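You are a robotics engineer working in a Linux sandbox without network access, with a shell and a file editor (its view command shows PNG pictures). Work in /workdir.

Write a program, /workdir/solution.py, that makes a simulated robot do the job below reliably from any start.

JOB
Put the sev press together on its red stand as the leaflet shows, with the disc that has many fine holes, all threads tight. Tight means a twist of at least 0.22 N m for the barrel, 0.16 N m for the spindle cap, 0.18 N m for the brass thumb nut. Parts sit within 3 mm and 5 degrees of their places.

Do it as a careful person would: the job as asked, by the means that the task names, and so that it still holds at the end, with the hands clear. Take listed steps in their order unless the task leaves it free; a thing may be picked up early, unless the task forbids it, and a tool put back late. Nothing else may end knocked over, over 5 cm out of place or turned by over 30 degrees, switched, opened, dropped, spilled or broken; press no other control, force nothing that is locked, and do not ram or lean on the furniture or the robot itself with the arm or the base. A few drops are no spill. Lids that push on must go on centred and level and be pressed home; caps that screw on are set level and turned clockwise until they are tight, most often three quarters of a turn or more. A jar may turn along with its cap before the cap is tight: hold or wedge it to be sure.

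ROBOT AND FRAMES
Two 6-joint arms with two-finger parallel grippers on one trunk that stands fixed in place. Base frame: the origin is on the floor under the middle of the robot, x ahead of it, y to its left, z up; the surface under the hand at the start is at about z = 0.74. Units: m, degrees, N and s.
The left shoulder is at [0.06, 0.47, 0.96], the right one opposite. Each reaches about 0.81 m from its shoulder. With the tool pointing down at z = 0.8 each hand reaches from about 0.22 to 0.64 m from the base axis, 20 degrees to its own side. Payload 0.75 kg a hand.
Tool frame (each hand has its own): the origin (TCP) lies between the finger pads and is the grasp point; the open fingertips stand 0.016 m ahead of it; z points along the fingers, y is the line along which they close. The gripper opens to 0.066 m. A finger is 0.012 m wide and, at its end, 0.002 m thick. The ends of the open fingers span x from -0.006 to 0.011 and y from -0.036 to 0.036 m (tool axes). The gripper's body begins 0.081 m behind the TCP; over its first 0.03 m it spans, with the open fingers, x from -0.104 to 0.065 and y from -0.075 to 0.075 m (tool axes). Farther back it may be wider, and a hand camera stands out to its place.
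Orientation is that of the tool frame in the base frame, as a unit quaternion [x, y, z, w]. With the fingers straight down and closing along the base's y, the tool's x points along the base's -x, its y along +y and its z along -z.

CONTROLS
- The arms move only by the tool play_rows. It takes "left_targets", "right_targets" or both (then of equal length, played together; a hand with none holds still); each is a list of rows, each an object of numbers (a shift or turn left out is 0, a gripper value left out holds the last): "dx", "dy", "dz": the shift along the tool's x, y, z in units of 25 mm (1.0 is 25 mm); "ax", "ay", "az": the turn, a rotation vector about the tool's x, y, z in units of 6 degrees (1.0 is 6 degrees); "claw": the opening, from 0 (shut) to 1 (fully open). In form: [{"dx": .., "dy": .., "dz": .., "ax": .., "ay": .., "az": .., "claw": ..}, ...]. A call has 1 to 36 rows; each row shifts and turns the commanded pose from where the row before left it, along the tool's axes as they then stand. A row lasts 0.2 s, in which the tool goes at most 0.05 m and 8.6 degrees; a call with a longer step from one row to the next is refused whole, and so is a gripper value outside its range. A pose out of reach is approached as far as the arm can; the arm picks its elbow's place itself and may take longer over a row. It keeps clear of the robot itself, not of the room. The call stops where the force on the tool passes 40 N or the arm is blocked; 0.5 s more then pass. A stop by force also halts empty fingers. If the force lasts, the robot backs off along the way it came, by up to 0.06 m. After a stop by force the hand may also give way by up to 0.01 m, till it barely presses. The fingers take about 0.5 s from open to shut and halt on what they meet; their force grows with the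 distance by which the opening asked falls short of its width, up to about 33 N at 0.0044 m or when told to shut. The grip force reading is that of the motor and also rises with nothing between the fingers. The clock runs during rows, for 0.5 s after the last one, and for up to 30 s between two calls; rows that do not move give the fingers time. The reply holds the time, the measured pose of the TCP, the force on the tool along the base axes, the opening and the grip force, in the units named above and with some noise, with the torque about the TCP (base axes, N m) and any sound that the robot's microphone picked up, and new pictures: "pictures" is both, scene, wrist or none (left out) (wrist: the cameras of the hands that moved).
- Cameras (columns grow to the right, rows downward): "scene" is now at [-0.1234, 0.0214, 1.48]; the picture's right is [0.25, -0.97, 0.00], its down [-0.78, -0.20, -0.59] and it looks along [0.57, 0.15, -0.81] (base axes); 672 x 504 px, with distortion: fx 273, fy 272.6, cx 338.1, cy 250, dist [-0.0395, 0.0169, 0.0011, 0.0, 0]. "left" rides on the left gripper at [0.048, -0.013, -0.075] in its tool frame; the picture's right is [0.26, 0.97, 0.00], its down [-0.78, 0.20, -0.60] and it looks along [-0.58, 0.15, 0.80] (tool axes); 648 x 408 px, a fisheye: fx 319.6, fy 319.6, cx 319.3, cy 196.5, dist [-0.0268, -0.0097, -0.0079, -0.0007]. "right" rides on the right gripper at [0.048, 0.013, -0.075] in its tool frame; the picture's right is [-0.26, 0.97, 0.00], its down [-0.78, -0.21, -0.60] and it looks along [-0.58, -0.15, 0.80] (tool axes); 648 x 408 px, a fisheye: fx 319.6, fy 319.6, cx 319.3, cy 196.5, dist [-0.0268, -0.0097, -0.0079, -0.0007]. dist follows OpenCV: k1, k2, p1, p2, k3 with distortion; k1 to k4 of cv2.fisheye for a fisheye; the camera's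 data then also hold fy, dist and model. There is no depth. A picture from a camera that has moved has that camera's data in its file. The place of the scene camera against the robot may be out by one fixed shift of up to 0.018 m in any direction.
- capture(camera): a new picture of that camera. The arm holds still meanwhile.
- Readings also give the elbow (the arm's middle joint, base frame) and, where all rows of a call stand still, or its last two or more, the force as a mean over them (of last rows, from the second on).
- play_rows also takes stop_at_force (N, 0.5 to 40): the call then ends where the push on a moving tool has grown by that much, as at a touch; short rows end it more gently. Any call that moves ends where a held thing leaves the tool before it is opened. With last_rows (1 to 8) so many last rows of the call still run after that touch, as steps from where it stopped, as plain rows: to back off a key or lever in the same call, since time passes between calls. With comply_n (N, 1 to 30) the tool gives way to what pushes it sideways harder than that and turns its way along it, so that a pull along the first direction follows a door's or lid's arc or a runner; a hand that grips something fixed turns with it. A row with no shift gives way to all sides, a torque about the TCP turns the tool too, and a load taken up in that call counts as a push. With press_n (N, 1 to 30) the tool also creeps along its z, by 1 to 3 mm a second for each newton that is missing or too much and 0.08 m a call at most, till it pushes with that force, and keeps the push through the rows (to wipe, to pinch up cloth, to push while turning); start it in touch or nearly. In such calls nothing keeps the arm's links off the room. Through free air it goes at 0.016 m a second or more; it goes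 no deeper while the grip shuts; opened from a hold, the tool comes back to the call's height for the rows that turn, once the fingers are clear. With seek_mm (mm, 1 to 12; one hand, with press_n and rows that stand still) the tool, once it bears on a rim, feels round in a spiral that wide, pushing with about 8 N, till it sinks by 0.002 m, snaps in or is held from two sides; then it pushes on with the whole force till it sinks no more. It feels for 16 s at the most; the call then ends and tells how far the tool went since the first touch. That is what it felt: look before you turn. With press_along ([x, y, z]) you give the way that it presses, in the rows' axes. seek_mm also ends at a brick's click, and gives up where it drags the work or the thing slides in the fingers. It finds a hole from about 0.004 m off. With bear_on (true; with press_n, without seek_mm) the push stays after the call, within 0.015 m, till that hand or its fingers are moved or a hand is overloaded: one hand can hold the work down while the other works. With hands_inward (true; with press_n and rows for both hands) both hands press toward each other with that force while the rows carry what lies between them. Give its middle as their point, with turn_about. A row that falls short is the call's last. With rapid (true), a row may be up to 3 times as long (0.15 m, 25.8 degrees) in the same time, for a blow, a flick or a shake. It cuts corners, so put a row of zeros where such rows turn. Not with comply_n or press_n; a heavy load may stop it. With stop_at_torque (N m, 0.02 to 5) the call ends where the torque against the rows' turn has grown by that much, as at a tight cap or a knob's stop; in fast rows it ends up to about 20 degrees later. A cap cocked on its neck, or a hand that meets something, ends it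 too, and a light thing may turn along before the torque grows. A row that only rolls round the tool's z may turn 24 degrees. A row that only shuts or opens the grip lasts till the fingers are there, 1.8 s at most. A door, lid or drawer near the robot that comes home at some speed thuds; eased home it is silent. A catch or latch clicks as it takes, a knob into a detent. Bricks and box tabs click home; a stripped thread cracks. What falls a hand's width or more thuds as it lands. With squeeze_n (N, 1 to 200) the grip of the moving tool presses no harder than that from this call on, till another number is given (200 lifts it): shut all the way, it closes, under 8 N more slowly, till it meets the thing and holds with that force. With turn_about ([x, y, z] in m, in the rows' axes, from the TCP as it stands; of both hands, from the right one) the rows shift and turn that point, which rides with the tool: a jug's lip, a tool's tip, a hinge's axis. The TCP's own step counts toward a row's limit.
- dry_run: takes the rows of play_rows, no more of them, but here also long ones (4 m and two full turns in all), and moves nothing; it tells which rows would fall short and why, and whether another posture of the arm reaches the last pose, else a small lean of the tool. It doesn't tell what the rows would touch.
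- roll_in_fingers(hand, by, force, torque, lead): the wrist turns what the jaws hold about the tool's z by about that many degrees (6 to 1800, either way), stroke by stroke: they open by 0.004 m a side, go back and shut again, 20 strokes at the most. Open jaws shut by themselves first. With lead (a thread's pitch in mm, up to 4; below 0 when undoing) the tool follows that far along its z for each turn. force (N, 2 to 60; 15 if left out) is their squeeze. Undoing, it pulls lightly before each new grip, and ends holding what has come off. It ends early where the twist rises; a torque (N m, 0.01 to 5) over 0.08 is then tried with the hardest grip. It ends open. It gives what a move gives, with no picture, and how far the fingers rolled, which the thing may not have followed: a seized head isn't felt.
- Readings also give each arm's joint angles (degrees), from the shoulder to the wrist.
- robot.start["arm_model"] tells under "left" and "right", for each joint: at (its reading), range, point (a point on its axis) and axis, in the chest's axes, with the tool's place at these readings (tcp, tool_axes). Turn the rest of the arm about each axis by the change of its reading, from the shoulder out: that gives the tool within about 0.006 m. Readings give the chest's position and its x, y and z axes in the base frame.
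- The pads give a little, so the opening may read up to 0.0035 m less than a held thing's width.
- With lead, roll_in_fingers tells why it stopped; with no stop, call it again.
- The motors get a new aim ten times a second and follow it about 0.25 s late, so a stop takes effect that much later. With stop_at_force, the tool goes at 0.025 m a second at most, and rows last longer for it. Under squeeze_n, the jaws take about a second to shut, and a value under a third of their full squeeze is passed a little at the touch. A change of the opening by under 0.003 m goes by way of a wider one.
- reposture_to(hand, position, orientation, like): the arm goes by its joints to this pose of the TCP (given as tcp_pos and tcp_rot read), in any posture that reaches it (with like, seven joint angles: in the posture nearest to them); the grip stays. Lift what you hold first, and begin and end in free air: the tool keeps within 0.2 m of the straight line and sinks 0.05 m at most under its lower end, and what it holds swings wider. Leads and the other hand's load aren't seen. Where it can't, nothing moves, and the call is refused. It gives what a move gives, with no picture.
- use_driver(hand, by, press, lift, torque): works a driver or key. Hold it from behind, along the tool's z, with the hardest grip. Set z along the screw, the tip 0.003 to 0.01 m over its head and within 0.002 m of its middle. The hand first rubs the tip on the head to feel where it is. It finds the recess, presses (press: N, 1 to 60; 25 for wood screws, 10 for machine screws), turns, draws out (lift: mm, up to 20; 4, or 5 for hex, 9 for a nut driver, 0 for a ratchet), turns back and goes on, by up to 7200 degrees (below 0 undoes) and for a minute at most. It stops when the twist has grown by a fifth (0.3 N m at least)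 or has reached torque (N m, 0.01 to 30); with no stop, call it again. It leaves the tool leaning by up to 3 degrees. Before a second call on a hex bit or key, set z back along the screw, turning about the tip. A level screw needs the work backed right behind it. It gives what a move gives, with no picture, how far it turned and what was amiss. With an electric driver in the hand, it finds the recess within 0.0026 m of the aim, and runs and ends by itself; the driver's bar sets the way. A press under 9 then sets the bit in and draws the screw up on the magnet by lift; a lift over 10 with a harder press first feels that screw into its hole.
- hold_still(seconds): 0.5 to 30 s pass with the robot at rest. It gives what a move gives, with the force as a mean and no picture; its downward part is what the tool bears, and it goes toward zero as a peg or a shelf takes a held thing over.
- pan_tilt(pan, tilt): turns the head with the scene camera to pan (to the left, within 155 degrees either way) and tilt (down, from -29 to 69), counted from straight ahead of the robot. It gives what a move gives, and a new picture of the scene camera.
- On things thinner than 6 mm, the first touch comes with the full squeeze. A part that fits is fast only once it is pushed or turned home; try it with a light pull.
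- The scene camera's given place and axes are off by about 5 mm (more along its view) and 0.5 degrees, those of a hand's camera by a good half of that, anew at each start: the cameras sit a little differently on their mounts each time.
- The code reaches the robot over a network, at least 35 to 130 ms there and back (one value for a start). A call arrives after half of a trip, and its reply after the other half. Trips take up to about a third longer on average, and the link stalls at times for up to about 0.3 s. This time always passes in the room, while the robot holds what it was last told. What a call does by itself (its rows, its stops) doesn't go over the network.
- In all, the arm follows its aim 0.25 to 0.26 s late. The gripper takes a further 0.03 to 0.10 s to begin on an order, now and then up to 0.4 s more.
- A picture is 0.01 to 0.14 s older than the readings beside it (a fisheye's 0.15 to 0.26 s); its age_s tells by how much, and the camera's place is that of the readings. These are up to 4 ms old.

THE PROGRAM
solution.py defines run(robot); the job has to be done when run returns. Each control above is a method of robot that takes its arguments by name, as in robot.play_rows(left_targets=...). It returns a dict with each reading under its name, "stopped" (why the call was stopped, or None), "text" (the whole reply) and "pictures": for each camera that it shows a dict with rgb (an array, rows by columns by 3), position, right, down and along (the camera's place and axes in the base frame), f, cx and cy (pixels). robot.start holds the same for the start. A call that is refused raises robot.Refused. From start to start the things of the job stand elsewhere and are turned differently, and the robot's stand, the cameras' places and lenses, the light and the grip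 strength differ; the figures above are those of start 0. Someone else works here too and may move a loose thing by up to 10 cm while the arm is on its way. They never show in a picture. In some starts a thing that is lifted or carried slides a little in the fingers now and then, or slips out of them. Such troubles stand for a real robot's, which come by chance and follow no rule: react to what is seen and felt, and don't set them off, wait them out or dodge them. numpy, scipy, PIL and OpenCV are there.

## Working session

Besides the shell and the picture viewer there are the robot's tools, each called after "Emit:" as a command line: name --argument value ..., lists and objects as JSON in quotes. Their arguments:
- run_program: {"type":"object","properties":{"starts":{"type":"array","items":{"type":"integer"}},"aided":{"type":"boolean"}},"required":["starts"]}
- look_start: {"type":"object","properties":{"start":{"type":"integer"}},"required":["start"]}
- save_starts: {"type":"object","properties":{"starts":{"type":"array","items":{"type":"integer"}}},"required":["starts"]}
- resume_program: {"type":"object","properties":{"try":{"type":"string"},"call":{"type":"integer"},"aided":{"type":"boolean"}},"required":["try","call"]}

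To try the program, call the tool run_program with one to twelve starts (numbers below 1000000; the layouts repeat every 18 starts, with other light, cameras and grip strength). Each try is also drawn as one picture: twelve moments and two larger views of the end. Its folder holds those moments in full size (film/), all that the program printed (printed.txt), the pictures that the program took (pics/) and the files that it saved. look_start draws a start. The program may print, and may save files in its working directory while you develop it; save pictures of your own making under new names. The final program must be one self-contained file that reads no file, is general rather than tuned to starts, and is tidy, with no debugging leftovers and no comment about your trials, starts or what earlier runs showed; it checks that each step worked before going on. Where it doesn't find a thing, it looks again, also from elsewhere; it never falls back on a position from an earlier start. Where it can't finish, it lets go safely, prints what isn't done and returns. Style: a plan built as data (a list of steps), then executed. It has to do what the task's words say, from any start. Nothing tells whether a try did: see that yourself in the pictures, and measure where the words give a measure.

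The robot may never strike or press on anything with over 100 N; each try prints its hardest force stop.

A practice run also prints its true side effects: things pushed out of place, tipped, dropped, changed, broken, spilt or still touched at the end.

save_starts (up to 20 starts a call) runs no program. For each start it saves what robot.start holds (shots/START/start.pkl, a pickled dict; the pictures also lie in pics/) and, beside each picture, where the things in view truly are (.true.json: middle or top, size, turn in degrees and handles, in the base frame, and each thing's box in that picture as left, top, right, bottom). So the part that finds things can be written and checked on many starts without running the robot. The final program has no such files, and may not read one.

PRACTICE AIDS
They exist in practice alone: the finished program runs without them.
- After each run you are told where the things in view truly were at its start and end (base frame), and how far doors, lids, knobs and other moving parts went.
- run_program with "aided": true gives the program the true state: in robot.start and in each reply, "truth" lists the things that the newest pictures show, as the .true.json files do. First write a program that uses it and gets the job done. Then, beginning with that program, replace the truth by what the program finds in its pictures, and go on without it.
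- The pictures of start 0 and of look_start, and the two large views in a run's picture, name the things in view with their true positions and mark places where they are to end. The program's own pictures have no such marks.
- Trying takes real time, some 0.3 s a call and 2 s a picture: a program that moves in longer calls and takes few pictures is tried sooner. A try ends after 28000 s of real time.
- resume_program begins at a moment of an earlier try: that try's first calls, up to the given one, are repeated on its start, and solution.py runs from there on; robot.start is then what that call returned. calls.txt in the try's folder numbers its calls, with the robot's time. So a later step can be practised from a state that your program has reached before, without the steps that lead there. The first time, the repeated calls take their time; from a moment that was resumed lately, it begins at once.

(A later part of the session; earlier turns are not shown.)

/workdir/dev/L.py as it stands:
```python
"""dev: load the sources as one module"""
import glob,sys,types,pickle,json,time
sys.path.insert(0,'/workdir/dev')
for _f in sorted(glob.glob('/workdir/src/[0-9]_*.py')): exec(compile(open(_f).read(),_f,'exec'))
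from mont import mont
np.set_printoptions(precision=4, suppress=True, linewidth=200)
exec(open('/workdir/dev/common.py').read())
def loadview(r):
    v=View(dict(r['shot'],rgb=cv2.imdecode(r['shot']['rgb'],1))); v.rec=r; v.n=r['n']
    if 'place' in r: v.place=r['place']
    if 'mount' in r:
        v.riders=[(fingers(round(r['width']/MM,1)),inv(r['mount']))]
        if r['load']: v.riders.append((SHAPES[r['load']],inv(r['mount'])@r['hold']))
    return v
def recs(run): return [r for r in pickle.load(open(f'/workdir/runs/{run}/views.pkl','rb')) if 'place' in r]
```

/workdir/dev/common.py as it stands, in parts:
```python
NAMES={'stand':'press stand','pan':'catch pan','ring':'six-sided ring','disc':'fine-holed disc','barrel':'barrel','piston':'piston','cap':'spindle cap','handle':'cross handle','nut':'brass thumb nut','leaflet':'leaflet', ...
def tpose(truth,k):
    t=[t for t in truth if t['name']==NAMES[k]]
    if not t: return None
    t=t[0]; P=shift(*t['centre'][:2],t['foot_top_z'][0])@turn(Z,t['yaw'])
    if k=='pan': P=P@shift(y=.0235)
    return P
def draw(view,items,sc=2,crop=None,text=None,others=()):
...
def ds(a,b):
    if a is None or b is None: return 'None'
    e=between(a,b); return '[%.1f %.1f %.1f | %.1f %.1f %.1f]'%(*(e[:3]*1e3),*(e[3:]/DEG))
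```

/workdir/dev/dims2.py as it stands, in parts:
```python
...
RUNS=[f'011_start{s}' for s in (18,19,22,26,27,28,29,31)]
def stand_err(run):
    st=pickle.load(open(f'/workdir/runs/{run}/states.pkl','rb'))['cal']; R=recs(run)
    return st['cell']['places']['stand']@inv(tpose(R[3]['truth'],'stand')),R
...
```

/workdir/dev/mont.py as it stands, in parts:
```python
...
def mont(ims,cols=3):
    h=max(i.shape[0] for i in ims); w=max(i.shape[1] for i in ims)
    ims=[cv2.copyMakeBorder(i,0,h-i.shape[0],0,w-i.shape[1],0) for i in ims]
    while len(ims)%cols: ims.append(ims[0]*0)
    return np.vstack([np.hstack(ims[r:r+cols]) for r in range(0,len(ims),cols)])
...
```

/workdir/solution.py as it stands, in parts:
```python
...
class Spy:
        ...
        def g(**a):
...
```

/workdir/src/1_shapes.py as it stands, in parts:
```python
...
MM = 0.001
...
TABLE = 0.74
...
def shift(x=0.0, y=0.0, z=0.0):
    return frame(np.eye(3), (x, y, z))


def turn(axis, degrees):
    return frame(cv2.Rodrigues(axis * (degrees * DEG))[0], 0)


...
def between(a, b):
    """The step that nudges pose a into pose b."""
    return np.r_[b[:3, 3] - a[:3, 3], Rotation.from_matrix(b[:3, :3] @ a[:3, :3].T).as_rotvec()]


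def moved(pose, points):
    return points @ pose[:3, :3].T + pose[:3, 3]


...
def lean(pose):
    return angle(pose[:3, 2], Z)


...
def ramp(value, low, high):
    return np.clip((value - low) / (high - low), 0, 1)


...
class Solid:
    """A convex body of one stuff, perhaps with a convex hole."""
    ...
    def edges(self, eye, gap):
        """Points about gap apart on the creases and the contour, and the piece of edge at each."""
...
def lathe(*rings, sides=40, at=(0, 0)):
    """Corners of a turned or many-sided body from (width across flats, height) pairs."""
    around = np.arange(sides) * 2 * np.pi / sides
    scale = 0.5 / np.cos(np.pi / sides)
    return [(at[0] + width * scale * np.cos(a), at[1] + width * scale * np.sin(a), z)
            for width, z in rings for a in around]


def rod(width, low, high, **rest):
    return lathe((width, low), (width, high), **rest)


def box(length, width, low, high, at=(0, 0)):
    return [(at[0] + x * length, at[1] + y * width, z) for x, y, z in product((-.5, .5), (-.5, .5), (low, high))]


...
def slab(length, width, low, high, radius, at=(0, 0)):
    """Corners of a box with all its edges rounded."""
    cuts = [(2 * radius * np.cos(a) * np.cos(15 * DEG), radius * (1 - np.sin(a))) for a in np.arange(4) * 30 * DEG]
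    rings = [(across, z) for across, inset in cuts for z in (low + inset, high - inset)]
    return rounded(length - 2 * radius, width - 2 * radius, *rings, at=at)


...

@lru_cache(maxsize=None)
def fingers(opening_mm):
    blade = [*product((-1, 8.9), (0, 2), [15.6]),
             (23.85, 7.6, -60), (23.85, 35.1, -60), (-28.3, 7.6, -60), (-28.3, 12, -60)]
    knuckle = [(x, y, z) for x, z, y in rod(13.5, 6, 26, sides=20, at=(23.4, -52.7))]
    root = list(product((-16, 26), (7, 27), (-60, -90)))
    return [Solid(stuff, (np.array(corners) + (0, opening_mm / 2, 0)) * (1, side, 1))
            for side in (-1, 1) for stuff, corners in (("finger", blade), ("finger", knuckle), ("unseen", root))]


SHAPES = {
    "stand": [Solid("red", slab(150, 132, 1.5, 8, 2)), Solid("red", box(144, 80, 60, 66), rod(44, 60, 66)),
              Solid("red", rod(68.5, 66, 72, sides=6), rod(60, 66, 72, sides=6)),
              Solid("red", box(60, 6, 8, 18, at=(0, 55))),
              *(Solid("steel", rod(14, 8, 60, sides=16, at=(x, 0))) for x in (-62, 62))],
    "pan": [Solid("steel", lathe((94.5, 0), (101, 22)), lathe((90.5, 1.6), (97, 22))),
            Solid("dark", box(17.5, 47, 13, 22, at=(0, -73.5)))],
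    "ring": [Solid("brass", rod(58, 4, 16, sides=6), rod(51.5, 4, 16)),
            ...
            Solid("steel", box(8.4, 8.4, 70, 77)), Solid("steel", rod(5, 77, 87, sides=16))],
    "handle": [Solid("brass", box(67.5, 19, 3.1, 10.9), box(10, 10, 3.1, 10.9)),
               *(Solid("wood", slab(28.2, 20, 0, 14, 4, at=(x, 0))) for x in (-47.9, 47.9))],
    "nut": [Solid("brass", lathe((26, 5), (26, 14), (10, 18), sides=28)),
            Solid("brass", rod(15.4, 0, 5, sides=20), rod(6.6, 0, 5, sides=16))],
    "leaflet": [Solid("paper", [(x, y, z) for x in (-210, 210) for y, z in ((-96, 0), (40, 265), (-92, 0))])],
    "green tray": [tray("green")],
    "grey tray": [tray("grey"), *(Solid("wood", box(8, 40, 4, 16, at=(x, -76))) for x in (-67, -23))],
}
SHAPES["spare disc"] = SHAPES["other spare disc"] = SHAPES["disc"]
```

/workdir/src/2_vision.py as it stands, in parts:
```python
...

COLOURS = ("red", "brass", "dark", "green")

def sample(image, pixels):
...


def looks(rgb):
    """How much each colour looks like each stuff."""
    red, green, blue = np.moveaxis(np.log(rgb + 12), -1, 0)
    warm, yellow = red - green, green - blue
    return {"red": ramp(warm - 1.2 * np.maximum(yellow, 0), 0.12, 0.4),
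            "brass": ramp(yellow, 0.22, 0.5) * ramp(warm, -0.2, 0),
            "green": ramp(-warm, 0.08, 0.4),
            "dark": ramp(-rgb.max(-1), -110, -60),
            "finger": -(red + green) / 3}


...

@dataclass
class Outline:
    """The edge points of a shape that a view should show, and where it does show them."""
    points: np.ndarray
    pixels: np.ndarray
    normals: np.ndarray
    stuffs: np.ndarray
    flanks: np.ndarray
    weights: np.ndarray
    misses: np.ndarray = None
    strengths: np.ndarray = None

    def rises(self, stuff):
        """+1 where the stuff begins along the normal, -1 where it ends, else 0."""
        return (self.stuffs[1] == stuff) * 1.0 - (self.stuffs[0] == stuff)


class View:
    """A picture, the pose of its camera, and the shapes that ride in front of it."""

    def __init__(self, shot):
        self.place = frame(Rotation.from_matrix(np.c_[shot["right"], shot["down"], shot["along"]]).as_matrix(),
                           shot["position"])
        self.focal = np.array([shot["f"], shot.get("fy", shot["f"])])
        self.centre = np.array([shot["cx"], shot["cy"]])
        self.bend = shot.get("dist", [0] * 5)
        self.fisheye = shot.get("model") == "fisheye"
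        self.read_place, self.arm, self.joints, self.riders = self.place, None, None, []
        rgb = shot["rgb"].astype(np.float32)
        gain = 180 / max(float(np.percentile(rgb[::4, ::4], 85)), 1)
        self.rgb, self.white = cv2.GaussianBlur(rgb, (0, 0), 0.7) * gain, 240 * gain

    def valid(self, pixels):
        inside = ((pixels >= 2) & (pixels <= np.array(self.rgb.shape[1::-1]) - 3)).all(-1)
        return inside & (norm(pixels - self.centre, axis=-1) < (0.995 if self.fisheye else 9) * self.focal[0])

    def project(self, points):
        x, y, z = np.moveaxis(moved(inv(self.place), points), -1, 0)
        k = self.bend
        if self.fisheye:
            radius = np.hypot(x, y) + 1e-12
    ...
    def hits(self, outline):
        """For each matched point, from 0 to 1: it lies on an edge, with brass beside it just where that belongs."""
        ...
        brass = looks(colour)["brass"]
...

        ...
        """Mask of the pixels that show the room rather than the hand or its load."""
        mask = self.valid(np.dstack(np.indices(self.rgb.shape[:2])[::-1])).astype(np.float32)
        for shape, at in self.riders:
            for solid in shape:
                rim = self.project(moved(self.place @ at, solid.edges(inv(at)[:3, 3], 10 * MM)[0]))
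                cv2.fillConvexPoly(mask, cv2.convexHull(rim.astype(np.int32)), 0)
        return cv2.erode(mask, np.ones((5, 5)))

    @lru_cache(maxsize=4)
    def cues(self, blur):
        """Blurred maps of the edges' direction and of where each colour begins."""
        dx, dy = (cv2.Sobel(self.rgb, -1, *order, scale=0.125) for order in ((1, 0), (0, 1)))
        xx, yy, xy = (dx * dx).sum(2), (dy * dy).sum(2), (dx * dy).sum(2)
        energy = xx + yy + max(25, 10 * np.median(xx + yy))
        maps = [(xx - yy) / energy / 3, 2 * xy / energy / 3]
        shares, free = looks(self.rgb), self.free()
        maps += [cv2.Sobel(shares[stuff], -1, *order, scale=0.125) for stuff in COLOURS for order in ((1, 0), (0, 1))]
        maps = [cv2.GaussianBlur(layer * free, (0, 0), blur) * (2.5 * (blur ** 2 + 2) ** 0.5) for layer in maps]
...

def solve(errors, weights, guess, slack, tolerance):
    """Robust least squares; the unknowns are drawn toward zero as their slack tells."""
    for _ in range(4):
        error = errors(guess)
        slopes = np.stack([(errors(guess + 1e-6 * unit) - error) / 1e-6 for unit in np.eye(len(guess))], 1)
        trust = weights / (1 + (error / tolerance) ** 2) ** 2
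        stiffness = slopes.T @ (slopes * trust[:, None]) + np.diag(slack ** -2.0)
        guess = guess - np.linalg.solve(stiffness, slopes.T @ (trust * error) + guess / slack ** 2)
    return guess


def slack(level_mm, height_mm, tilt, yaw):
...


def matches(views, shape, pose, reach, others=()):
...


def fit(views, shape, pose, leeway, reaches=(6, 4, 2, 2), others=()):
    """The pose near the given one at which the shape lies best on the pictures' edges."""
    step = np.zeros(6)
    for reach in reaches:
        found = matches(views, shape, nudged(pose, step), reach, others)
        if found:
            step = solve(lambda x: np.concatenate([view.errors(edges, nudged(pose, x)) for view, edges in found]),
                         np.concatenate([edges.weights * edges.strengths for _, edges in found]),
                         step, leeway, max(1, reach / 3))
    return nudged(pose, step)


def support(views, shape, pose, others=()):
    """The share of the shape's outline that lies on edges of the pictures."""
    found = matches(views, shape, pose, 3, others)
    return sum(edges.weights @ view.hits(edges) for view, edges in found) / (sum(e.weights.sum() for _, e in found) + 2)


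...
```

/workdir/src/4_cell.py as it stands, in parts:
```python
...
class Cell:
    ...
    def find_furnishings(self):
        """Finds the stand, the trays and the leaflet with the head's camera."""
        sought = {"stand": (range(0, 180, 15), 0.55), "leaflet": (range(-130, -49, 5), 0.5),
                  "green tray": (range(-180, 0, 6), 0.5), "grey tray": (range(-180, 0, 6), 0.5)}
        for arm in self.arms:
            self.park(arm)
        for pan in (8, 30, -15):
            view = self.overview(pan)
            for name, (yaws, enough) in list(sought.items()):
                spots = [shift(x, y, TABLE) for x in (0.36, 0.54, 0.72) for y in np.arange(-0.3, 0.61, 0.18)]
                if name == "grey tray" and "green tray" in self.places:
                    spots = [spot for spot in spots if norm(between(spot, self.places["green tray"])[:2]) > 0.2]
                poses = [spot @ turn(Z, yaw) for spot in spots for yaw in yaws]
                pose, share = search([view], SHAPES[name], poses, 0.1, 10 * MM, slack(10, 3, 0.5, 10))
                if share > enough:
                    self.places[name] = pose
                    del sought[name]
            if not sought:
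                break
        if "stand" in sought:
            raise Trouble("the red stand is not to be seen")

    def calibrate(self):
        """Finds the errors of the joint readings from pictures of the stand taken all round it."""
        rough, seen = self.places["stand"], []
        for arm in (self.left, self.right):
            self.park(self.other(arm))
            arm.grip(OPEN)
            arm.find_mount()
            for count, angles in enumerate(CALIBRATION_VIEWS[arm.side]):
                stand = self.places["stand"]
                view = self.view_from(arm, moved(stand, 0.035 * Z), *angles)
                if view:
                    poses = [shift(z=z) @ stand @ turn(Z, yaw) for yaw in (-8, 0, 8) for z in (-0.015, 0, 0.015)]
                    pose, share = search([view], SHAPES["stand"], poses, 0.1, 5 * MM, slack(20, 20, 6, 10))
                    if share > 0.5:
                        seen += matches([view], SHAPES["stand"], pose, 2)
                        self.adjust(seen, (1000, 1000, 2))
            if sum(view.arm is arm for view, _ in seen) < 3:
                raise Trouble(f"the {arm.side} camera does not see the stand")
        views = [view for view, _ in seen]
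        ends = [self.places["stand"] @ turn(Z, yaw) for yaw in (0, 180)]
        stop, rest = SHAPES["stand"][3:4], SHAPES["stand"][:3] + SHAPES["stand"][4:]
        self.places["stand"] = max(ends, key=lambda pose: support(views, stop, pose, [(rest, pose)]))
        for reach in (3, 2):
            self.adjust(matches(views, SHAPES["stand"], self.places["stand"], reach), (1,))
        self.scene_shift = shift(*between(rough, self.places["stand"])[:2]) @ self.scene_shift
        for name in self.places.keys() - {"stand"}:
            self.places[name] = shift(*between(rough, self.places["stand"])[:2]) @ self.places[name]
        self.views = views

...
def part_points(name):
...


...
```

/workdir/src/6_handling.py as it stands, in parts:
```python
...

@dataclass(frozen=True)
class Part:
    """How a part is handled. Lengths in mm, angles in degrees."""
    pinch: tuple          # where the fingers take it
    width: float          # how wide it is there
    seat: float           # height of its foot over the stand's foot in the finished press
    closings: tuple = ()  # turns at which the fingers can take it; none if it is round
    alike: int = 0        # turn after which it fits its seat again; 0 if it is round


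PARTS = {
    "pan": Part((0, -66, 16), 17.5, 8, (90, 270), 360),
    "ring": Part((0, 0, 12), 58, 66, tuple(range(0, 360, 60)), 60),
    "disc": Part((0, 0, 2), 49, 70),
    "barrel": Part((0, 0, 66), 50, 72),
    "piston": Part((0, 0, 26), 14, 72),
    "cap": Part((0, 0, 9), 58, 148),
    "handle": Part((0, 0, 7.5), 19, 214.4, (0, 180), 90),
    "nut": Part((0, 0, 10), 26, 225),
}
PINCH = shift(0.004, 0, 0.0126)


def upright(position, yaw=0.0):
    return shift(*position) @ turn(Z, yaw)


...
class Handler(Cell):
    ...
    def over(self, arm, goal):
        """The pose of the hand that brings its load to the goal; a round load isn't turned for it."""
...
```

View /workdir/pics/a.png

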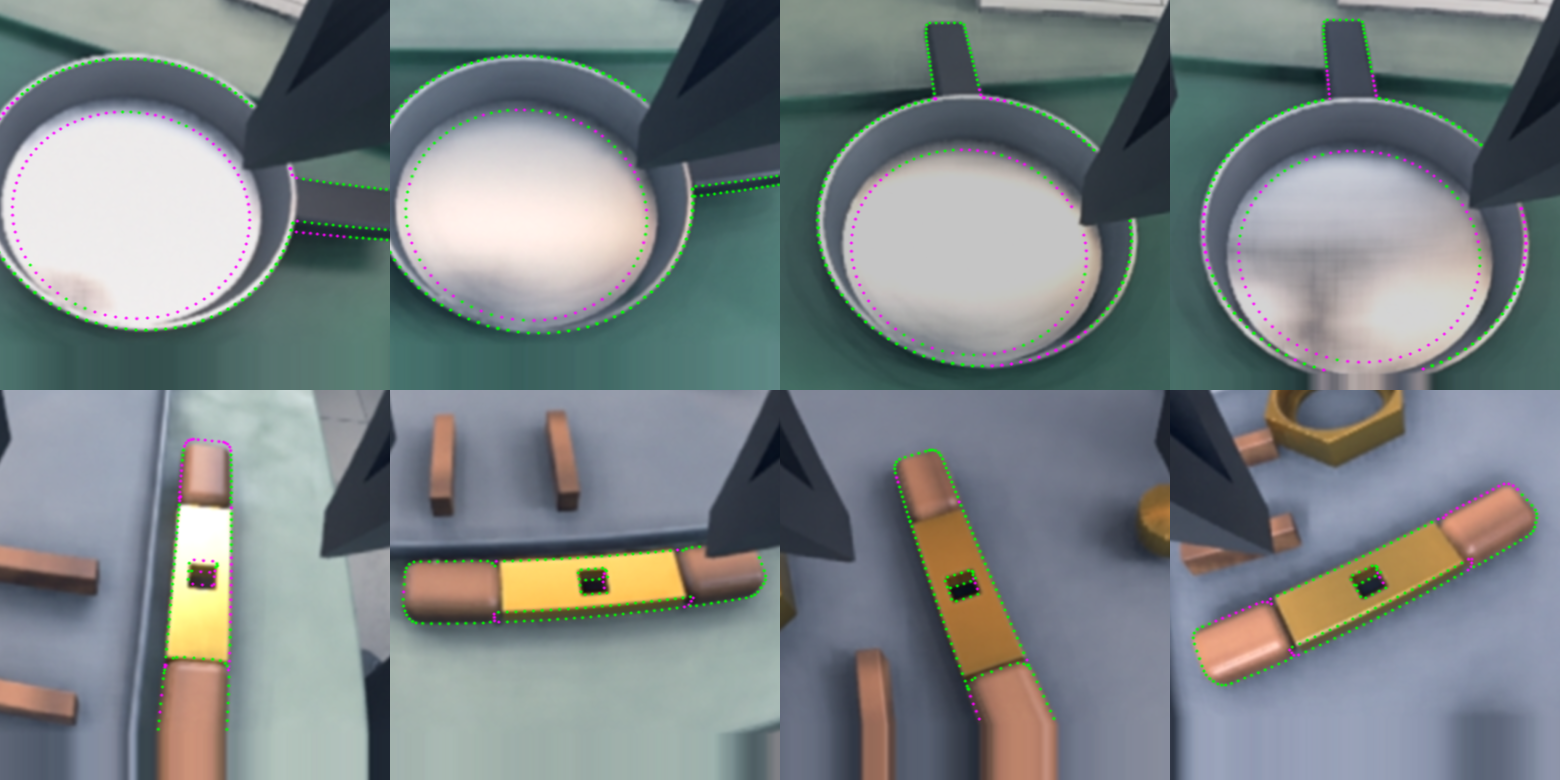

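```bash
cd /workdir && python3 - <<'E'
s=open('src/1_shapes.py').read()
s=s.replace('''lathe((90.5, 1.6), (97, 22))),
            Solid("dark", box(17.5, 47, 13, 22, at=(0, -73.5)))],''','''lathe((90.5, 1.6), (98, 22))),
            Solid("dark", box(17, 47, 15, 22, at=(0, -73.5)))],''')
s=s.replace('''box(67.5, 19, 3.1, 10.9), box(10, 10, 3.1, 10.9)),
               *(Solid("wood", slab(28.2, 20, 0, 14, 4, at=(x, 0))) for x in (-47.9, 47.9))],''','''box(65.4, 19, 3.2, 10.8), box(9.5, 9.5, 3.2, 10.8)),
               *(Solid("wood", slab(29, 19.5, 0, 14, 4, at=(x, 0))) for x in (-47.3, 47.3))],''')
s=s.replace('''rod(6.6, 0, 5, sides=16))],''','''rod(6.6, 0, 5, sides=16)), Solid("dark", rod(6.6, 0.1, 5, sides=16))],''')
s=s.replace('''SHAPES["spare disc"] = SHAPES["other spare disc"] = SHAPES["disc"]
''','''

@dataclass(frozen=True)
class Part:
    """How a loose part lies and is handled. Lengths in mm, angles in degrees."""
    pinch: tuple          # where the fingers take it
    width: float          # how wide it is there
    falls: tuple = ()     # the leans at which it can come to rest when it isn't upright
    closings: tuple = ()  # turns at which the fingers can take it; none if it is round
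    alike: int = 0        # turn after which it is the same again; 0 if it is round


PARTS = {
    "disc": Part((0, 0, 2), 49),
    "spare disc": Part((0, 0, 2), 49),
    "other spare disc": Part((0, 0, 2), 49),
    "ring": Part((0, 0, 12), 58, (90, 180), tuple(range(0, 360, 60)), 60),
    "barrel": Part((0, 0, 66), 50, (90,)),
    "cap": Part((0, 0, 9), 58, (110,)),
    "handle": Part((0, 0, 7.5), 19, (90,), (0, 180), 180),
    "pan": Part((0, -66, 17), 17.5, (), (90, 270), 360),
    "piston": Part((0, 0, 26), 14, (121,)),
    "nut": Part((0, 0, 10), 26, (43, 90, 180)),
}
SHAPES["spare disc"] = SHAPES["other spare disc"] = SHAPES["disc"]
''')
open('src/1_shapes.py','w').write(s)

s=open('src/6_handling.py').read()
s=s[:s.index('@dataclass(frozen=True)\nclass Part')]+s[s.index('PINCH = shift'):]
open('src/6_handling.py','w').write(s)

s=open('src/2_vision.py').read()
a=s.index('    @lru_cache(maxsize=4)\n    def cues'); b=s.index('def solve(')
s=s[:a]+'''    def cues(self, size):
        """Maps, size pixels to a cell, of what is free, of the edges' direction and of where each colour begins."""
        if size not in self.maps:
            dx, dy = (cv2.Sobel(self.rgb, -1, *order, scale=0.125) for order in ((1, 0), (0, 1)))
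            xx, yy, xy = (dx * dx).sum(2), (dy * dy).sum(2), (dx * dy).sum(2)
            energy = xx + yy + max(25, 10 * np.median(xx + yy))
            shares, free = looks(self.rgb), self.free()
            pairs = {"edge": [(xx - yy) / energy / 3, 2 * xy / energy / 3]}
            for stuff in COLOURS:
                pairs[stuff] = [cv2.Sobel(shares[stuff], -1, *order, scale=0.125) for order in ((1, 0), (0, 1))]
            gain = free[..., None] * (2.5 * (size ** 2 + 2) ** 0.5)
            maps = {"free": free, **{name: np.dstack(pair) * gain for name, pair in pairs.items()}}
            self.maps[size] = {name: cv2.GaussianBlur(layer, (0, 0), size)[::size, ::size].copy()
                               for name, layer in maps.items()}
        return self.maps[size]

    def scan(self, shape, pose, shifts, step):
        """How well the shape suits the picture at many shifts, which lie step apart, and how much of it shows."""
        outline = self.outline(shape, pose, alone=True)
        if not outline:
            return np.zeros((2, len(shifts)))
        size = 2 if step * self.focal[0] < 6 * norm(pose[:3, 3] - self.place[:3, 3]) else 4
        total = np.cumsum(outline.weights)
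        some = np.searchsorted(total, (np.arange(50) + 0.5) / 50 * total[-1])
        cells = self.project(moved(pose, outline.points[some]) + shifts[:, None]) / size
        x, y = outline.normals[some].T
        wanted = {"edge": np.c_[x * x - y * y, 2 * x * y]}
        wanted.update({stuff: np.c_[x, y] * outline.rises(stuff)[some, None] for stuff in COLOURS})
        merit = sum(np.einsum("spc,pc->s", sample(self.cues(size)[name], cells), cue)
                    for name, cue in wanted.items() if cue.any())
        return np.array([merit / len(some), sample(self.cues(size)["free"], cells).mean(1)])

    def sight(self, points):
        """How well the view shows the points: 0 if not at all, and the more the nearer they are."""
        free = sample(self.cues(4)["free"], self.project(points) / 4)
        return np.mean(free * ramp(-norm(points - self.place[:3, 3], axis=1), -0.6, -0.1))


'''+s[b:]
s=s.replace("self.riders = self.place, None, None, []","self.riders, self.maps = self.place, None, None, [], {}")
a=s.index('def support(')
s=s[:a]+'''@dataclass
class Sighting:
    """A pose of a shape, the length of outline that should show, and the length that does."""
    pose: np.ndarray
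    due: float = 0.0
    seen: float = 0.0

    @property
    def share(self):
        return self.seen / (self.due + 2)

    @property
    def evidence(self):
        return self.seen - 0.45 * self.due


def sighting(views, shape, pose, others=()):
    found = matches(views, shape, pose, 3, others)
    return Sighting(pose, sum(edges.weights.sum() for _, edges in found),
                    sum(edges.weights @ view.hits(edges) for view, edges in found))


def grid(radius, step):
    side = np.arange(-round(radius / step), round(radius / step) + 1) * step
    return np.array(list(product(side, side, [0])))


def peaks(views, shape, poses, shifts, step):
    """Each pose at the shift that suits the pictures best, with its merit."""
    for pose in poses:
        merit, shown = sum(view.scan(shape, pose, shifts, step) for view in views)
        merit = merit / (shown + 0.7)
        yield merit.max(), shift(*shifts[merit.argmax()]) @ pose


def likeliest(rated, count):
    """The best poses of those rated, no two of them alike."""
    chosen = []
    for _, pose in sorted(rated, key=lambda peak: -peak[0]):
        if len(chosen) < count and all(np.abs(between(pose, other) / slack(6, 3, 18, 18)).max() > 1 for other in chosen):
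            chosen.append(pose)
    return chosen


def search(views, shape, poses, radius, step, leeway, count=4, others=()):
    """The best sighting of the shape within the radius of any of the poses."""
    fits = [fit(views, shape, pose, leeway, others=others)
            for pose in likeliest(peaks(views, shape, poses, grid(radius, step), step), count)]
    return max((sighting(views, shape, pose, others) for pose in fits), key=lambda found: found.share)
'''
open('src/2_vision.py','w').write(s)

s=open('src/4_cell.py').read()
s=s.replace('''                pose, share = search([view], SHAPES[name], poses, 0.1, 10 * MM, slack(10, 3, 0.5, 10))
                if share > enough:
                    self.places[name] = pose''','''                found = search([view], SHAPES[name], poses, 0.1, 10 * MM, slack(10, 3, 0.5, 10))
                if found.share > enough:
                    self.places[name] = found.pose''')
s=s.replace('''                    pose, share = search([view], SHAPES["stand"], poses, 0.1, 5 * MM, slack(20, 20, 6, 10))
                    if share > 0.5:
                        seen += matches([view], SHAPES["stand"], pose, 2)''','''                    found = search([view], SHAPES["stand"], poses, 0.1, 5 * MM, slack(20, 20, 6, 10))
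                    if found.share > 0.5:
                        seen += matches([view], SHAPES["stand"], found.pose, 2)''')
s=s.replace("support(views, stop, pose, [(rest, pose)]))","sighting(views, stop, pose, [(rest, pose)]).share)")
open('src/4_cell.py','w').write(s)
open('dev/common.py','a').write("def support(views,shape,pose,others=()): return sighting(views,shape,pose,others).share\n")
E
cat > src/5_finding.py <<'E'

# ---------------------------------------------------------------- finding the parts

LEVEL, LOOSE = slack(5, 1.5, 0.1, 15), slack(5, 8, 8, 15)
SURE = 0.5
POST = 14 * MM
SURVEY = {"right": [(0.35, -0.03), (0.55, -0.08), (0.45, -0.17), (0.55, -0.3), (0.42, -0.35), (0.33, -0.2)],
          "left": [(0.42, 0.52), (0.35, 0.32), (0.5, 0.32), (0.5, 0.08), (0.33, 0.08)]}
TILES = [np.array([x, y, TABLE]) for x in (0.28, 0.4, 0.52, 0.63) for y in np.arange(-0.36, 0.65, 0.12)]


def middle(name, pose):
    return moved(pose, np.mean(extent(name), axis=0))


def rests(name, leans):
    """The poses in which the part can lie at these leans, with its middle over the origin."""
    for tip in leans:
        pose = turn(X, tip)
        pose = shift(*-middle(name, pose)[:2], -moved(pose, corners(name))[:, 2].min()) @ pose
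        period = PARTS[name].alike or (360 if tip % 180 else 1)
        yield from (turn(Z, yaw) @ pose for yaw in range(0, period, 15 if period == 180 else 20))
    if "disc" in name:
        yield shift(z=POST)


def holes(views, pose):
    """How many small dark spots the disc shows in the view that shows most."""
    counts = [0]
    for view in views:
        points = grid(0.024, MM / 2)
        face = sample(view.rgb, view.project(moved(pose, points + 2 * MM * Z))).sum(1).reshape(97, 97)
        dips = 1 - face / cv2.morphologyEx(face + 1, cv2.MORPH_CLOSE, np.ones((11, 11)))
        dips *= norm(points, axis=1).reshape(97, 97) < 0.02
        counts.append(cv2.connectedComponents((dips > max(0.04, 0.4 * dips.max())).astype(np.uint8))[0] - 1)
    return max(counts)


class Finder(Cell):
    """Keeps track of where the parts are."""

    def floor(self, point):
        """The height of the table or tray under the point."""
        trays = [moved(inv(pose), np.r_[point[:2], TABLE]) for name, pose in self.places.items() if "tray" in name]
        return TABLE + 4 * MM * any(abs(x) < 0.122 and abs(y) < 0.112 for x, y, _ in trays)

    def around(self, name, pose):
        """The shapes that may hide some of the named thing."""
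        reach = 0.1 + norm(extent(name)[1][:2])
        return [(SHAPES[other], place) for other, place in self.places.items()
                if other != name and "tray" not in other and norm(between(pose, place)[:2]) < reach]

    def best_views(self, views, points):
        rated = sorted(((view.sight(points), view) for view in views), key=lambda pair: -pair[0])
        return [view for sight, view in rated[:3] if sight > 0.05]

    def appraise(self, name, views, pose, leeway=LEVEL):
        """Fits the thing in each view by itself, since their places don't agree to the millimetre."""
        shape, others = SHAPES[name], self.around(name, pose)
        found = [sighting([view], shape, fit([view], shape, pose, leeway, others=others), others)
                 for view in self.best_views(views, moved(pose, part_points(name)))]
        best = max(found, key=lambda one: one.evidence, default=Sighting(pose))
        return Sighting(best.pose, sum(one.due for one in found), sum(one.seen for one in found))

    def seek(self, name, views, tiles, leans, radius=0.06):
        """The best sighting of the part round the given spots, where nothing else is known to be."""
        rated, step = [], 5 * MM if radius > 0.03 else 2.5 * MM
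        for tile in tiles:
            shifts = grid(radius, step)
            for other, place in self.places.items():
                if other != name and other in PARTS:
                    away = norm((tile + shifts - place[:3, 3])[:, :2], axis=1)
                    shifts = shifts[away > (PARTS[other].width + PARTS[name].width) / 2 * MM - 5 * MM]
            useful = self.best_views(views, tile + shifts) if len(shifts) else []
            if useful:
                shifts[:, 2] = [self.floor(tile + offset) - TABLE for offset in shifts]
                poses = [shift(*tile[:2], TABLE) @ rest for rest in rests(name, leans)]
                rated += peaks(useful, SHAPES[name], poses, shifts, step)
        poses = [pose for tip in leans for pose in likeliest([p for p in rated if abs(lean(p[1]) - tip) < 1], 5)]
        found = [self.appraise(name, views, pose) for pose in poses]
        if name == "disc":
            found = [one for one in found if holes(views, one.pose) > 12]
        best = max(found, key=lambda one: one.evidence, default=Sighting(np.eye(4)))
        if best.share < 0.8 and found:
            askew = [self.appraise(name, views, one.pose, LOOSE) for one in sorted(found, key=lambda one: -one.share)[:2]]
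            best = max([best, *(one for one in askew if one.share > best.share + 0.1)], key=lambda one: one.evidence)
        return best

    def spot(self, names, views):
        """Seeks the parts all over the table, first upright, then fallen over."""
        for fallen, name in product((False, True), names):
            if name not in self.places:
                found = self.seek(name, views, TILES, PARTS[name].falls if fallen else (0,))
                if found.share > SURE:
                    self.places[name] = found.pose
E
python3 - <<'E'
s=open('/workdir/src/4_cell.py').read()
a=s.index('@lru_cache(maxsize=None)\ndef extent')
s=s[:a]+'''@lru_cache(maxsize=None)
def corners(name):
    return np.vstack([solid.corners for solid in SHAPES[name]])


@lru_cache(maxsize=None)
def extent(name):
    return corners(name).min(0), corners(name).max(0)
'''
open('/workdir/src/4_cell.py','w').write(s)
E
cat > dev/f1.py <<'E'
exec(open('/workdir/dev/dims2.py').read())
ALL=RUNS+[f'006_start{s}' for s in (5,7,16)]
for run in ALL[int(sys.argv[1])::2]:
    E,R=stand_err(run); n1=[r['n'] for r in R if r.get('tag')=='survey'][-1]
    V=[loadview(r) for r in R if 5<r['n']<n1 and r['side']!='scene' and not np.allclose(r['place'],np.eye(4))]; T=[r for r in R if r.get('tag')=='survey'][-1]['truth']
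    c=Finder.__new__(Finder); c.places={k:E@tpose(T,k) for k in ('stand','green tray','grey tray','leaflet')}; t0=time.process_time(); o=[]
    for k in PARTS:
        f=c.seek(k,V,TILES,(0,)); ks=['slit','star'] if 'spare' in k else [k]
        err=min(norm(between(E@tpose(T,j),f.pose)[:2]) for j in ks)*1e3
        if f.share>SURE: c.places[k]=f.pose
        o.append(f"{k[:5]} {f.share:.2f}/{f.evidence:.0f} e{err:.0f}"+(f' l{lean(f.pose):.0f}' if lean(f.pose)>1 else '')+(f' h{holes(V,f.pose)}' if 'disc' in k else ''))
    print(run[9:],round(time.process_time()-t0),' | '.join(o).replace('0.','.'),flush=True)
E
export OPENBLAS_NUM_THREADS=1; time (python3 dev/f1.py 0 & python3 dev/f1.py 1; wait)
```

```text
18 24 disc .33/-10 e292 h14 | spare .96/49 e1 h5 | other .95/44 e78 h37 | ring .88/93 e1 | barre .59/27 e1 | cap .79/63 e2 | handl .82/63 e2 | pan .58/29 e3 | pisto .81/26 e3 | nut .83/22 e1
19 25 disc .00/0 e441 h1 | spare .98/48 e1 h6 | other .90/34 e2 h5 | ring .65/49 e1 | barre .40/-7 e4 | cap .75/56 e2 | handl .51/10 e1 | pan .75/62 e3 | pisto .73/24 e1 | nut .53/5 e1
22 26 disc .97/46 e3 h37 | spare .97/49 e4 h4 | other .86/40 e3 h4 | ring .73/88 e1 | barre .66/42 e2 | cap .69/51 e2 | handl .39/-7 e3 | pan .67/44 e6 | pisto .72/28 e2 | nut .70/11 e2
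26 27 disc .00/0 e546 h1 | spare .97/53 e0 h3 | other .98/51 e76 h37 | ring .67/43 e2 | barre .57/28 e2 | cap .72/47 e2 | handl .17/-25 e441 | pan .72/56 e3 | pisto .84/37 e3 l7 | nut .80/19 e2
27 28 disc .71/24 e0 h37 | spare .88/45 e1 h3 | other .69/24 e1 h5 | ring .73/65 e2 | barre .86/54 e5 | cap .73/51 e5 | handl .73/75 e2 | pan .61/35 e2 | pisto .77/25 e3 | nut .71/10 e4
28 27 disc .26/-19 e221 h16 | spare .95/51 e1 h3 | other .98/46 e1 h9 | ring .83/91 e1 | barre .58/25 e7 | cap .72/49 e2 | handl .78/77 e8 l11 | pan .64/40 e4 | pisto .68/19 e4 | nut .64/10 e3
29 28 disc .89/39 e2 h37 | spare .97/50 e2 h4 | other .98/48 e1 h7 | ring .80/95 e2 | barre .74/49 e3 | cap .80/39 e0 | handl .70/39 e11 l18 | pan .58/27 e5 | pisto .82/37 e2 | nut .82/25 e0
31 29 disc .00/0 e573 h11 | spare .98/55 e2 h3 | other .98/49 e77 h37 | ring .71/62 e3 | barre .73/44 e3 | cap .80/58 e4 | handl .36/-19 e36 | pan .60/25 e5 | pisto .75/28 e3 | nut .84/26 e2
5 32 disc .94/37 e2 h37 | spare .98/60 e5 h4 | other .97/46 e2 h4 | ring .53/23 e0 | barre .78/55 e4 | cap .77/61 e1 | handl .53/14 e1 | pan .63/46 e1 | pisto .75/35 e2 | nut .84/26 e1
7 31 disc .93/48 e1 h37 | spare .95/46 e1 h3 | other .98/46 e2 h6 | ring .73/53 e3 | barre .64/34 e0 | cap .80/65 e2 | handl .69/45 e3 l3 | pan .59/33 e4 | pisto .58/10 e2 | nut .82/19 e3
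16 31 disc .97/35 e2 h28 | spare .88/44 e1 h4 | other .94/27 e1 h3 | ring .78/59 e1 | barre .61/17 e4 | cap .82/68 e3 | handl .66/46 e3 | pan .74/70 e1 | pisto .71/29 e1 | nut .85/22 e2
real	2m50.625s
user	5m8.536s
sys	0m0.530s
```

```bash
cd /workdir && python3 - <<'E'
s=open('src/2_vision.py').read()
s=s.replace('COLOURS = ("red", "brass", "dark", "green")','COLOURS = ("red", "brass", "wood", "dark", "green")')
s=s.replace('''            "green": ramp(-warm''','''            "wood": ramp(warm, 0.1, 0.25) * ramp(-yellow, -0.7, -0.4) * ramp(yellow, 0, 0.1),
            "green": ramp(-warm''')
s=s.replace("reaches=(6, 4, 2, 2)","reaches=(8, 5, 3, 2)")
open('src/2_vision.py','w').write(s)
s=open('src/5_finding.py').read()
s=s.replace("15 if period == 180","9 if period == 180")
s=s.replace('''        if name == "disc":
            found = [one for one in found if holes(views, one.pose) > 12]
''','')
open('src/5_finding.py','w').write(s)
E
cat > dev/f2.py <<'E'
exec(open('/workdir/dev/dims2.py').read())
ALL=RUNS+[f'006_start{s}' for s in (5,7,16)]
def setup(run):
    E,R=stand_err(run); n1=[r['n'] for r in R if r.get('tag')=='survey'][-1]
    V=[loadview(r) for r in R if 5<r['n']<n1 and r['side']!='scene']; T=[r for r in R if r.get('tag')=='survey'][-1]['truth']
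    i=[v.rec['side'] for v in V].index('right'); del V[i]
    c=Finder.__new__(Finder); c.places={k:E@tpose(T,k) for k in ('stand','green tray','grey tray','leaflet')}
    return c,V,T,E,R
E
cat > /tmp/t.py <<'E'
exec(open('/workdir/dev/f2.py').read())
ims=[]
for run in ALL:
    c,V,T,E,R=setup(run)
    for k in ['handle']+['barrel']*(run[-2:]=='19'):
        f=c.seek(k,V,[t for t in TILES if norm(t-tpose(T,k)[:3,3])<.2],(0,)); print(run,k,round(f.share,2),ds(E@tpose(T,k),f.pose),[t['tilt'] for t in T if t['name']==NAMES[k]],round(lean(f.pose)))
        if f.share<.6:
            for v in c.best_views(V,moved(f.pose,part_points(k))): ims.append(draw(v,[(SHAPES[k],fit([v],SHAPES[k],f.pose,LEVEL))],2,(300,300),run))
cv2.imwrite('pics/a.png',mont(ims[:15],5))
E
export OPENBLAS_NUM_THREADS=1; time python3 /tmp/t.py
```

```text
011_start18 handle 0.82 [-1.5 -0.8 -0.5 | 0.0 0.0 -179.8] [0] 0
011_start19 handle 0.5 [0.3 -0.1 -0.6 | -0.0 0.0 0.6] [0] 0
011_start19 barrel 0.55 [-0.2 -3.6 0.8 | 0.0 -0.0 35.9] [0] 0
011_start22 handle 0.32 [-4.4 -3.2 0.9 | -0.0 0.0 6.2] [8] 0
011_start26 handle 0.32 [5.0 18.6 -7.1 | 0.0 0.0 -0.2] [4] 0
011_start27 handle 0.74 [-1.6 -0.0 -1.6 | 0.0 0.0 -1.4] [0] 0
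011_start28 handle 0.73 [4.9 0.1 4.3 | 9.5 -9.9 -177.8] [9] 9
011_start29 handle 0.53 [11.1 2.8 -10.5 | 2.1 -17.2 -3.6] [8] 17
011_start31 handle 0.57 [1.4 -0.9 -2.1 | -2.1 -3.4 -0.3] [0] 4
006_start5 handle 0.47 [0.5 -1.0 -0.6 | 0.0 -0.0 -179.8] [0] 0
006_start7 handle 0.71 [4.5 -0.1 -6.9 | -1.2 -7.2 0.3] [0] 7
006_start16 handle 0.67 [-1.8 -1.7 0.3 | -0.0 0.0 -0.3] [0] 0
real	0m52.341s
user	0m52.073s
sys	0m0.244s
```

View /workdir/pics/a.png

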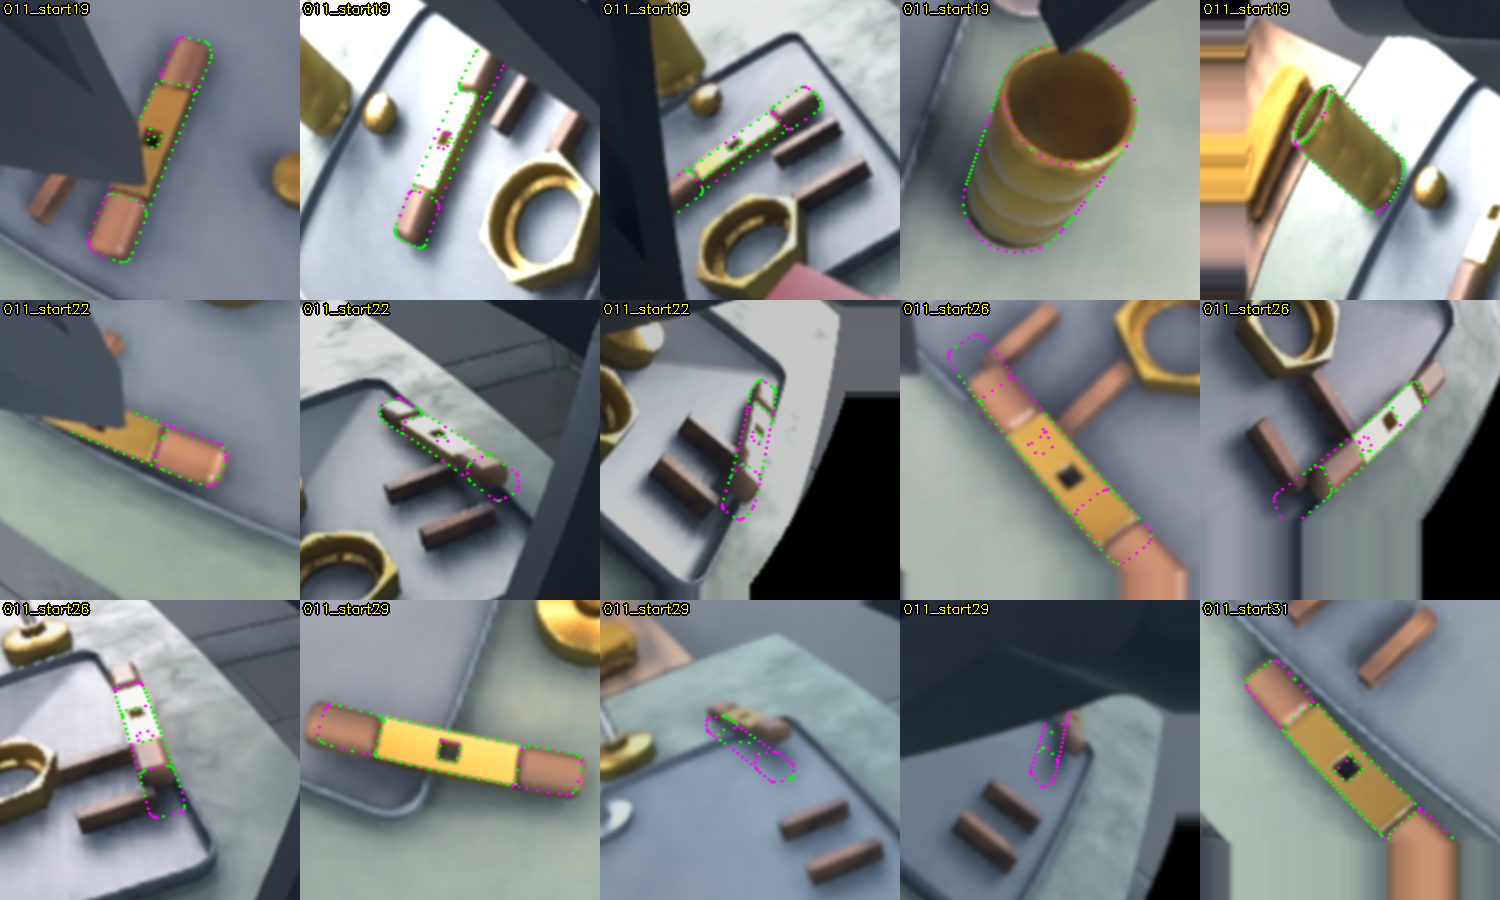

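```bash
cd /workdir && python3 - <<'E'
s=open('src/2_vision.py').read()
s=s.replace("total = np.cumsum(outline.weights)","total = np.cumsum(outline.weights / ((outline.normals @ outline.normals.T) ** 4 @ outline.weights))")
open('src/2_vision.py','w').write(s)
s=open('src/5_finding.py').read()
s=s.replace("def appraise(self, name, views, pose, leeway=LEVEL):","def appraise(self, name, views, pose):").replace("shape, pose, leeway, others=others)","shape, pose, LEVEL, others=others)")
a=s.index("        found = [self.appraise(name, views, pose) for"); b=s.index("    def spot(")
s=s[:a]+'''        found = sorted((self.appraise(name, views, pose) for pose in poses), key=lambda one: -one.evidence)
        best = found[0] if found else Sighting(np.eye(4))
        for pose in [one.pose for one in found[:2] if best.share < 0.85]:
            useful = self.best_views(views, moved(pose, part_points(name)))
            if len(useful) > 1:
                askew = self.appraise(name, views, fit(useful, SHAPES[name], pose, LOOSE, (18, 12, 8, 5, 3, 2)))
                if askew.share > found[0].share + 0.07 and askew.evidence > best.evidence:
                    best = askew
        return best

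'''+s[b:]
open('src/5_finding.py','w').write(s)
E
cat > /tmp/t.py <<'E'
exec(open('/workdir/dev/f2.py').read())
for run in RUNS[int(sys.argv[1])::2]:
    c,V,T,E,R=setup(run)
    for k in ['handle','nut']:
        W=[loadview(r) for r in R if r.get('tag')=='close '+k]; t=[t for t in T if t['name']==NAMES[k]][0]; t0=time.process_time()
        f=c.seek(k,W,[tpose(T,k)[:3,3]+(.01,-.005,0)],(0,*PARTS[k].falls),.03); t1=time.process_time()
        print(run,k,round(f.share,2),((middle(k,f.pose)-moved(E,np.array(t['centre'])))*1e3).round(1),t['tilt'],round(lean(f.pose),1),'t%.1f'%(t1-t0),[(l,round(g.share,2).item(),round(g.evidence)) for l in (0,*PARTS[k].falls) for g in [c.seek(k,W,[tpose(T,k)[:3,3]],(l,),.03)]])
    f=c.seek('handle',V,TILES,(0,)); print('   survey',round(f.share,2),ds(E@tpose(T,'handle'),f.pose))
E
export OPENBLAS_NUM_THREADS=1; time (python3 /tmp/t.py 0 > /tmp/o0 & python3 /tmp/t.py 1 > /tmp/o1; wait); cat /tmp/o0 /tmp/o1
```

```text
011_start18 handle 0.62 [-1.4 -1.7  0. ] 0 0.0 t1.4 [(0, 0.62, 41), (90, 0.39, -12)]
011_start18 nut 0.79 [-0.7  1.7  0.2] 0 0.0 t1.1 [(0, 0.79, 25), (43, 0.73, 19), (90, 0.55, 8), (180, 0.53, 10)]
   survey 0.82 [-1.5 -0.8 -0.5 | 0.0 0.0 -179.8]
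011_start22 handle 0.84 [ 1.3 -1.8 -1.4] 8 6.7 t1.5 [(0, 0.84, 93), (90, 0.69, 57)]
011_start22 nut 0.82 [2.  0.6 0.5] 0 0.0 t1.2 [(0, 0.82, 27), (43, 0.78, 23), (90, 0.56, 9), (180, 0.55, 12)]
   survey 0.42 [1.6 -0.9 6.0 | 5.7 -3.4 -0.6]
011_start27 handle 0.66 [-2.5  1.8 -1.2] 0 0.0 t1.5 [(0, 0.66, 49), (90, 0.46, 3)]
011_start27 nut 0.76 [-3.   0.8  0.2] 0 0.0 t1.1 [(0, 0.76, 22), (43, 0.76, 22), (90, 0.61, 12), (180, 0.57, 15)]
   survey 0.74 [-1.6 -0.0 -1.6 | 0.0 0.0 -1.4]
011_start29 handle 0.72 [ 0.5  3.4 -3.2] 8 10.0 t1.6 [(0, 0.72, 69), (90, 0.7, 64)]
011_start29 nut 0.86 [0.9 0.6 0.1] 0 0.0 t1.0 [(0, 0.86, 27), (43, 0.83, 24), (90, 0.69, 16), (180, 0.58, 14)]
   survey 0.41 [3.3 1.8 0.4 | 0.0 0.0 -3.7]
011_start19 handle 0.73 [ 0.8 -0.  -1.2] 0 0.0 t1.5 [(0, 0.73, 69), (90, 0.32, -28)]
011_start19 nut 0.78 [ 2.1 -0.4  0. ] 0 0.0 t1.0 [(0, 0.78, 18), (43, 0.77, 17), (90, 0.64, 10), (180, 0.53, 7)]
   survey 0.5 [0.3 -0.1 -0.6 | -0.0 0.0 0.6]
011_start26 handle 0.79 [ 2.8  0.3 -5.3] 4 0.0 t1.5 [(0, 0.79, 84), (90, 0.55, 24)]
011_start26 nut 0.72 [2.5 0.9 0.1] 0 0.0 t0.5 [(0, 0.72, 7), (43, 0.68, 6), (90, 0.66, 6), (180, 0.49, 2)]
   survey 0.48 [3.4 3.0 -14.7 | 2.7 2.1 0.3]
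011_start28 handle 0.81 [ 0.9 -1.6 -2.2] 9 10.8 t1.4 [(0, 0.81, 64), (90, 0.72, 49)]
011_start28 nut 0.73 [-3.4 -0.5  0.2] 0 0.0 t1.1 [(0, 0.73, 18), (43, 0.66, 13), (90, 0.56, 8), (180, 0.49, 5)]
   survey 0.79 [2.4 1.1 7.0 | -7.5 15.3 177.8]
011_start31 handle 0.72 [ 1.  -0.1 -0.9] 0 0.0 t1.6 [(0, 0.73, 64), (90, 0.42, -6)]
011_start31 nut 0.74 [1.5 0.1 0.1] 180 180.0 t1.2 [(0, 0.68, 13), (43, 0.68, 12), (90, 0.57, 7), (180, 0.74, 25)]
   survey 0.46 [0.8 -0.8 -0.6 | 0.0 0.0 -1.1]
real	1m11.875s
user	2m21.390s
sys	0m0.443s
```

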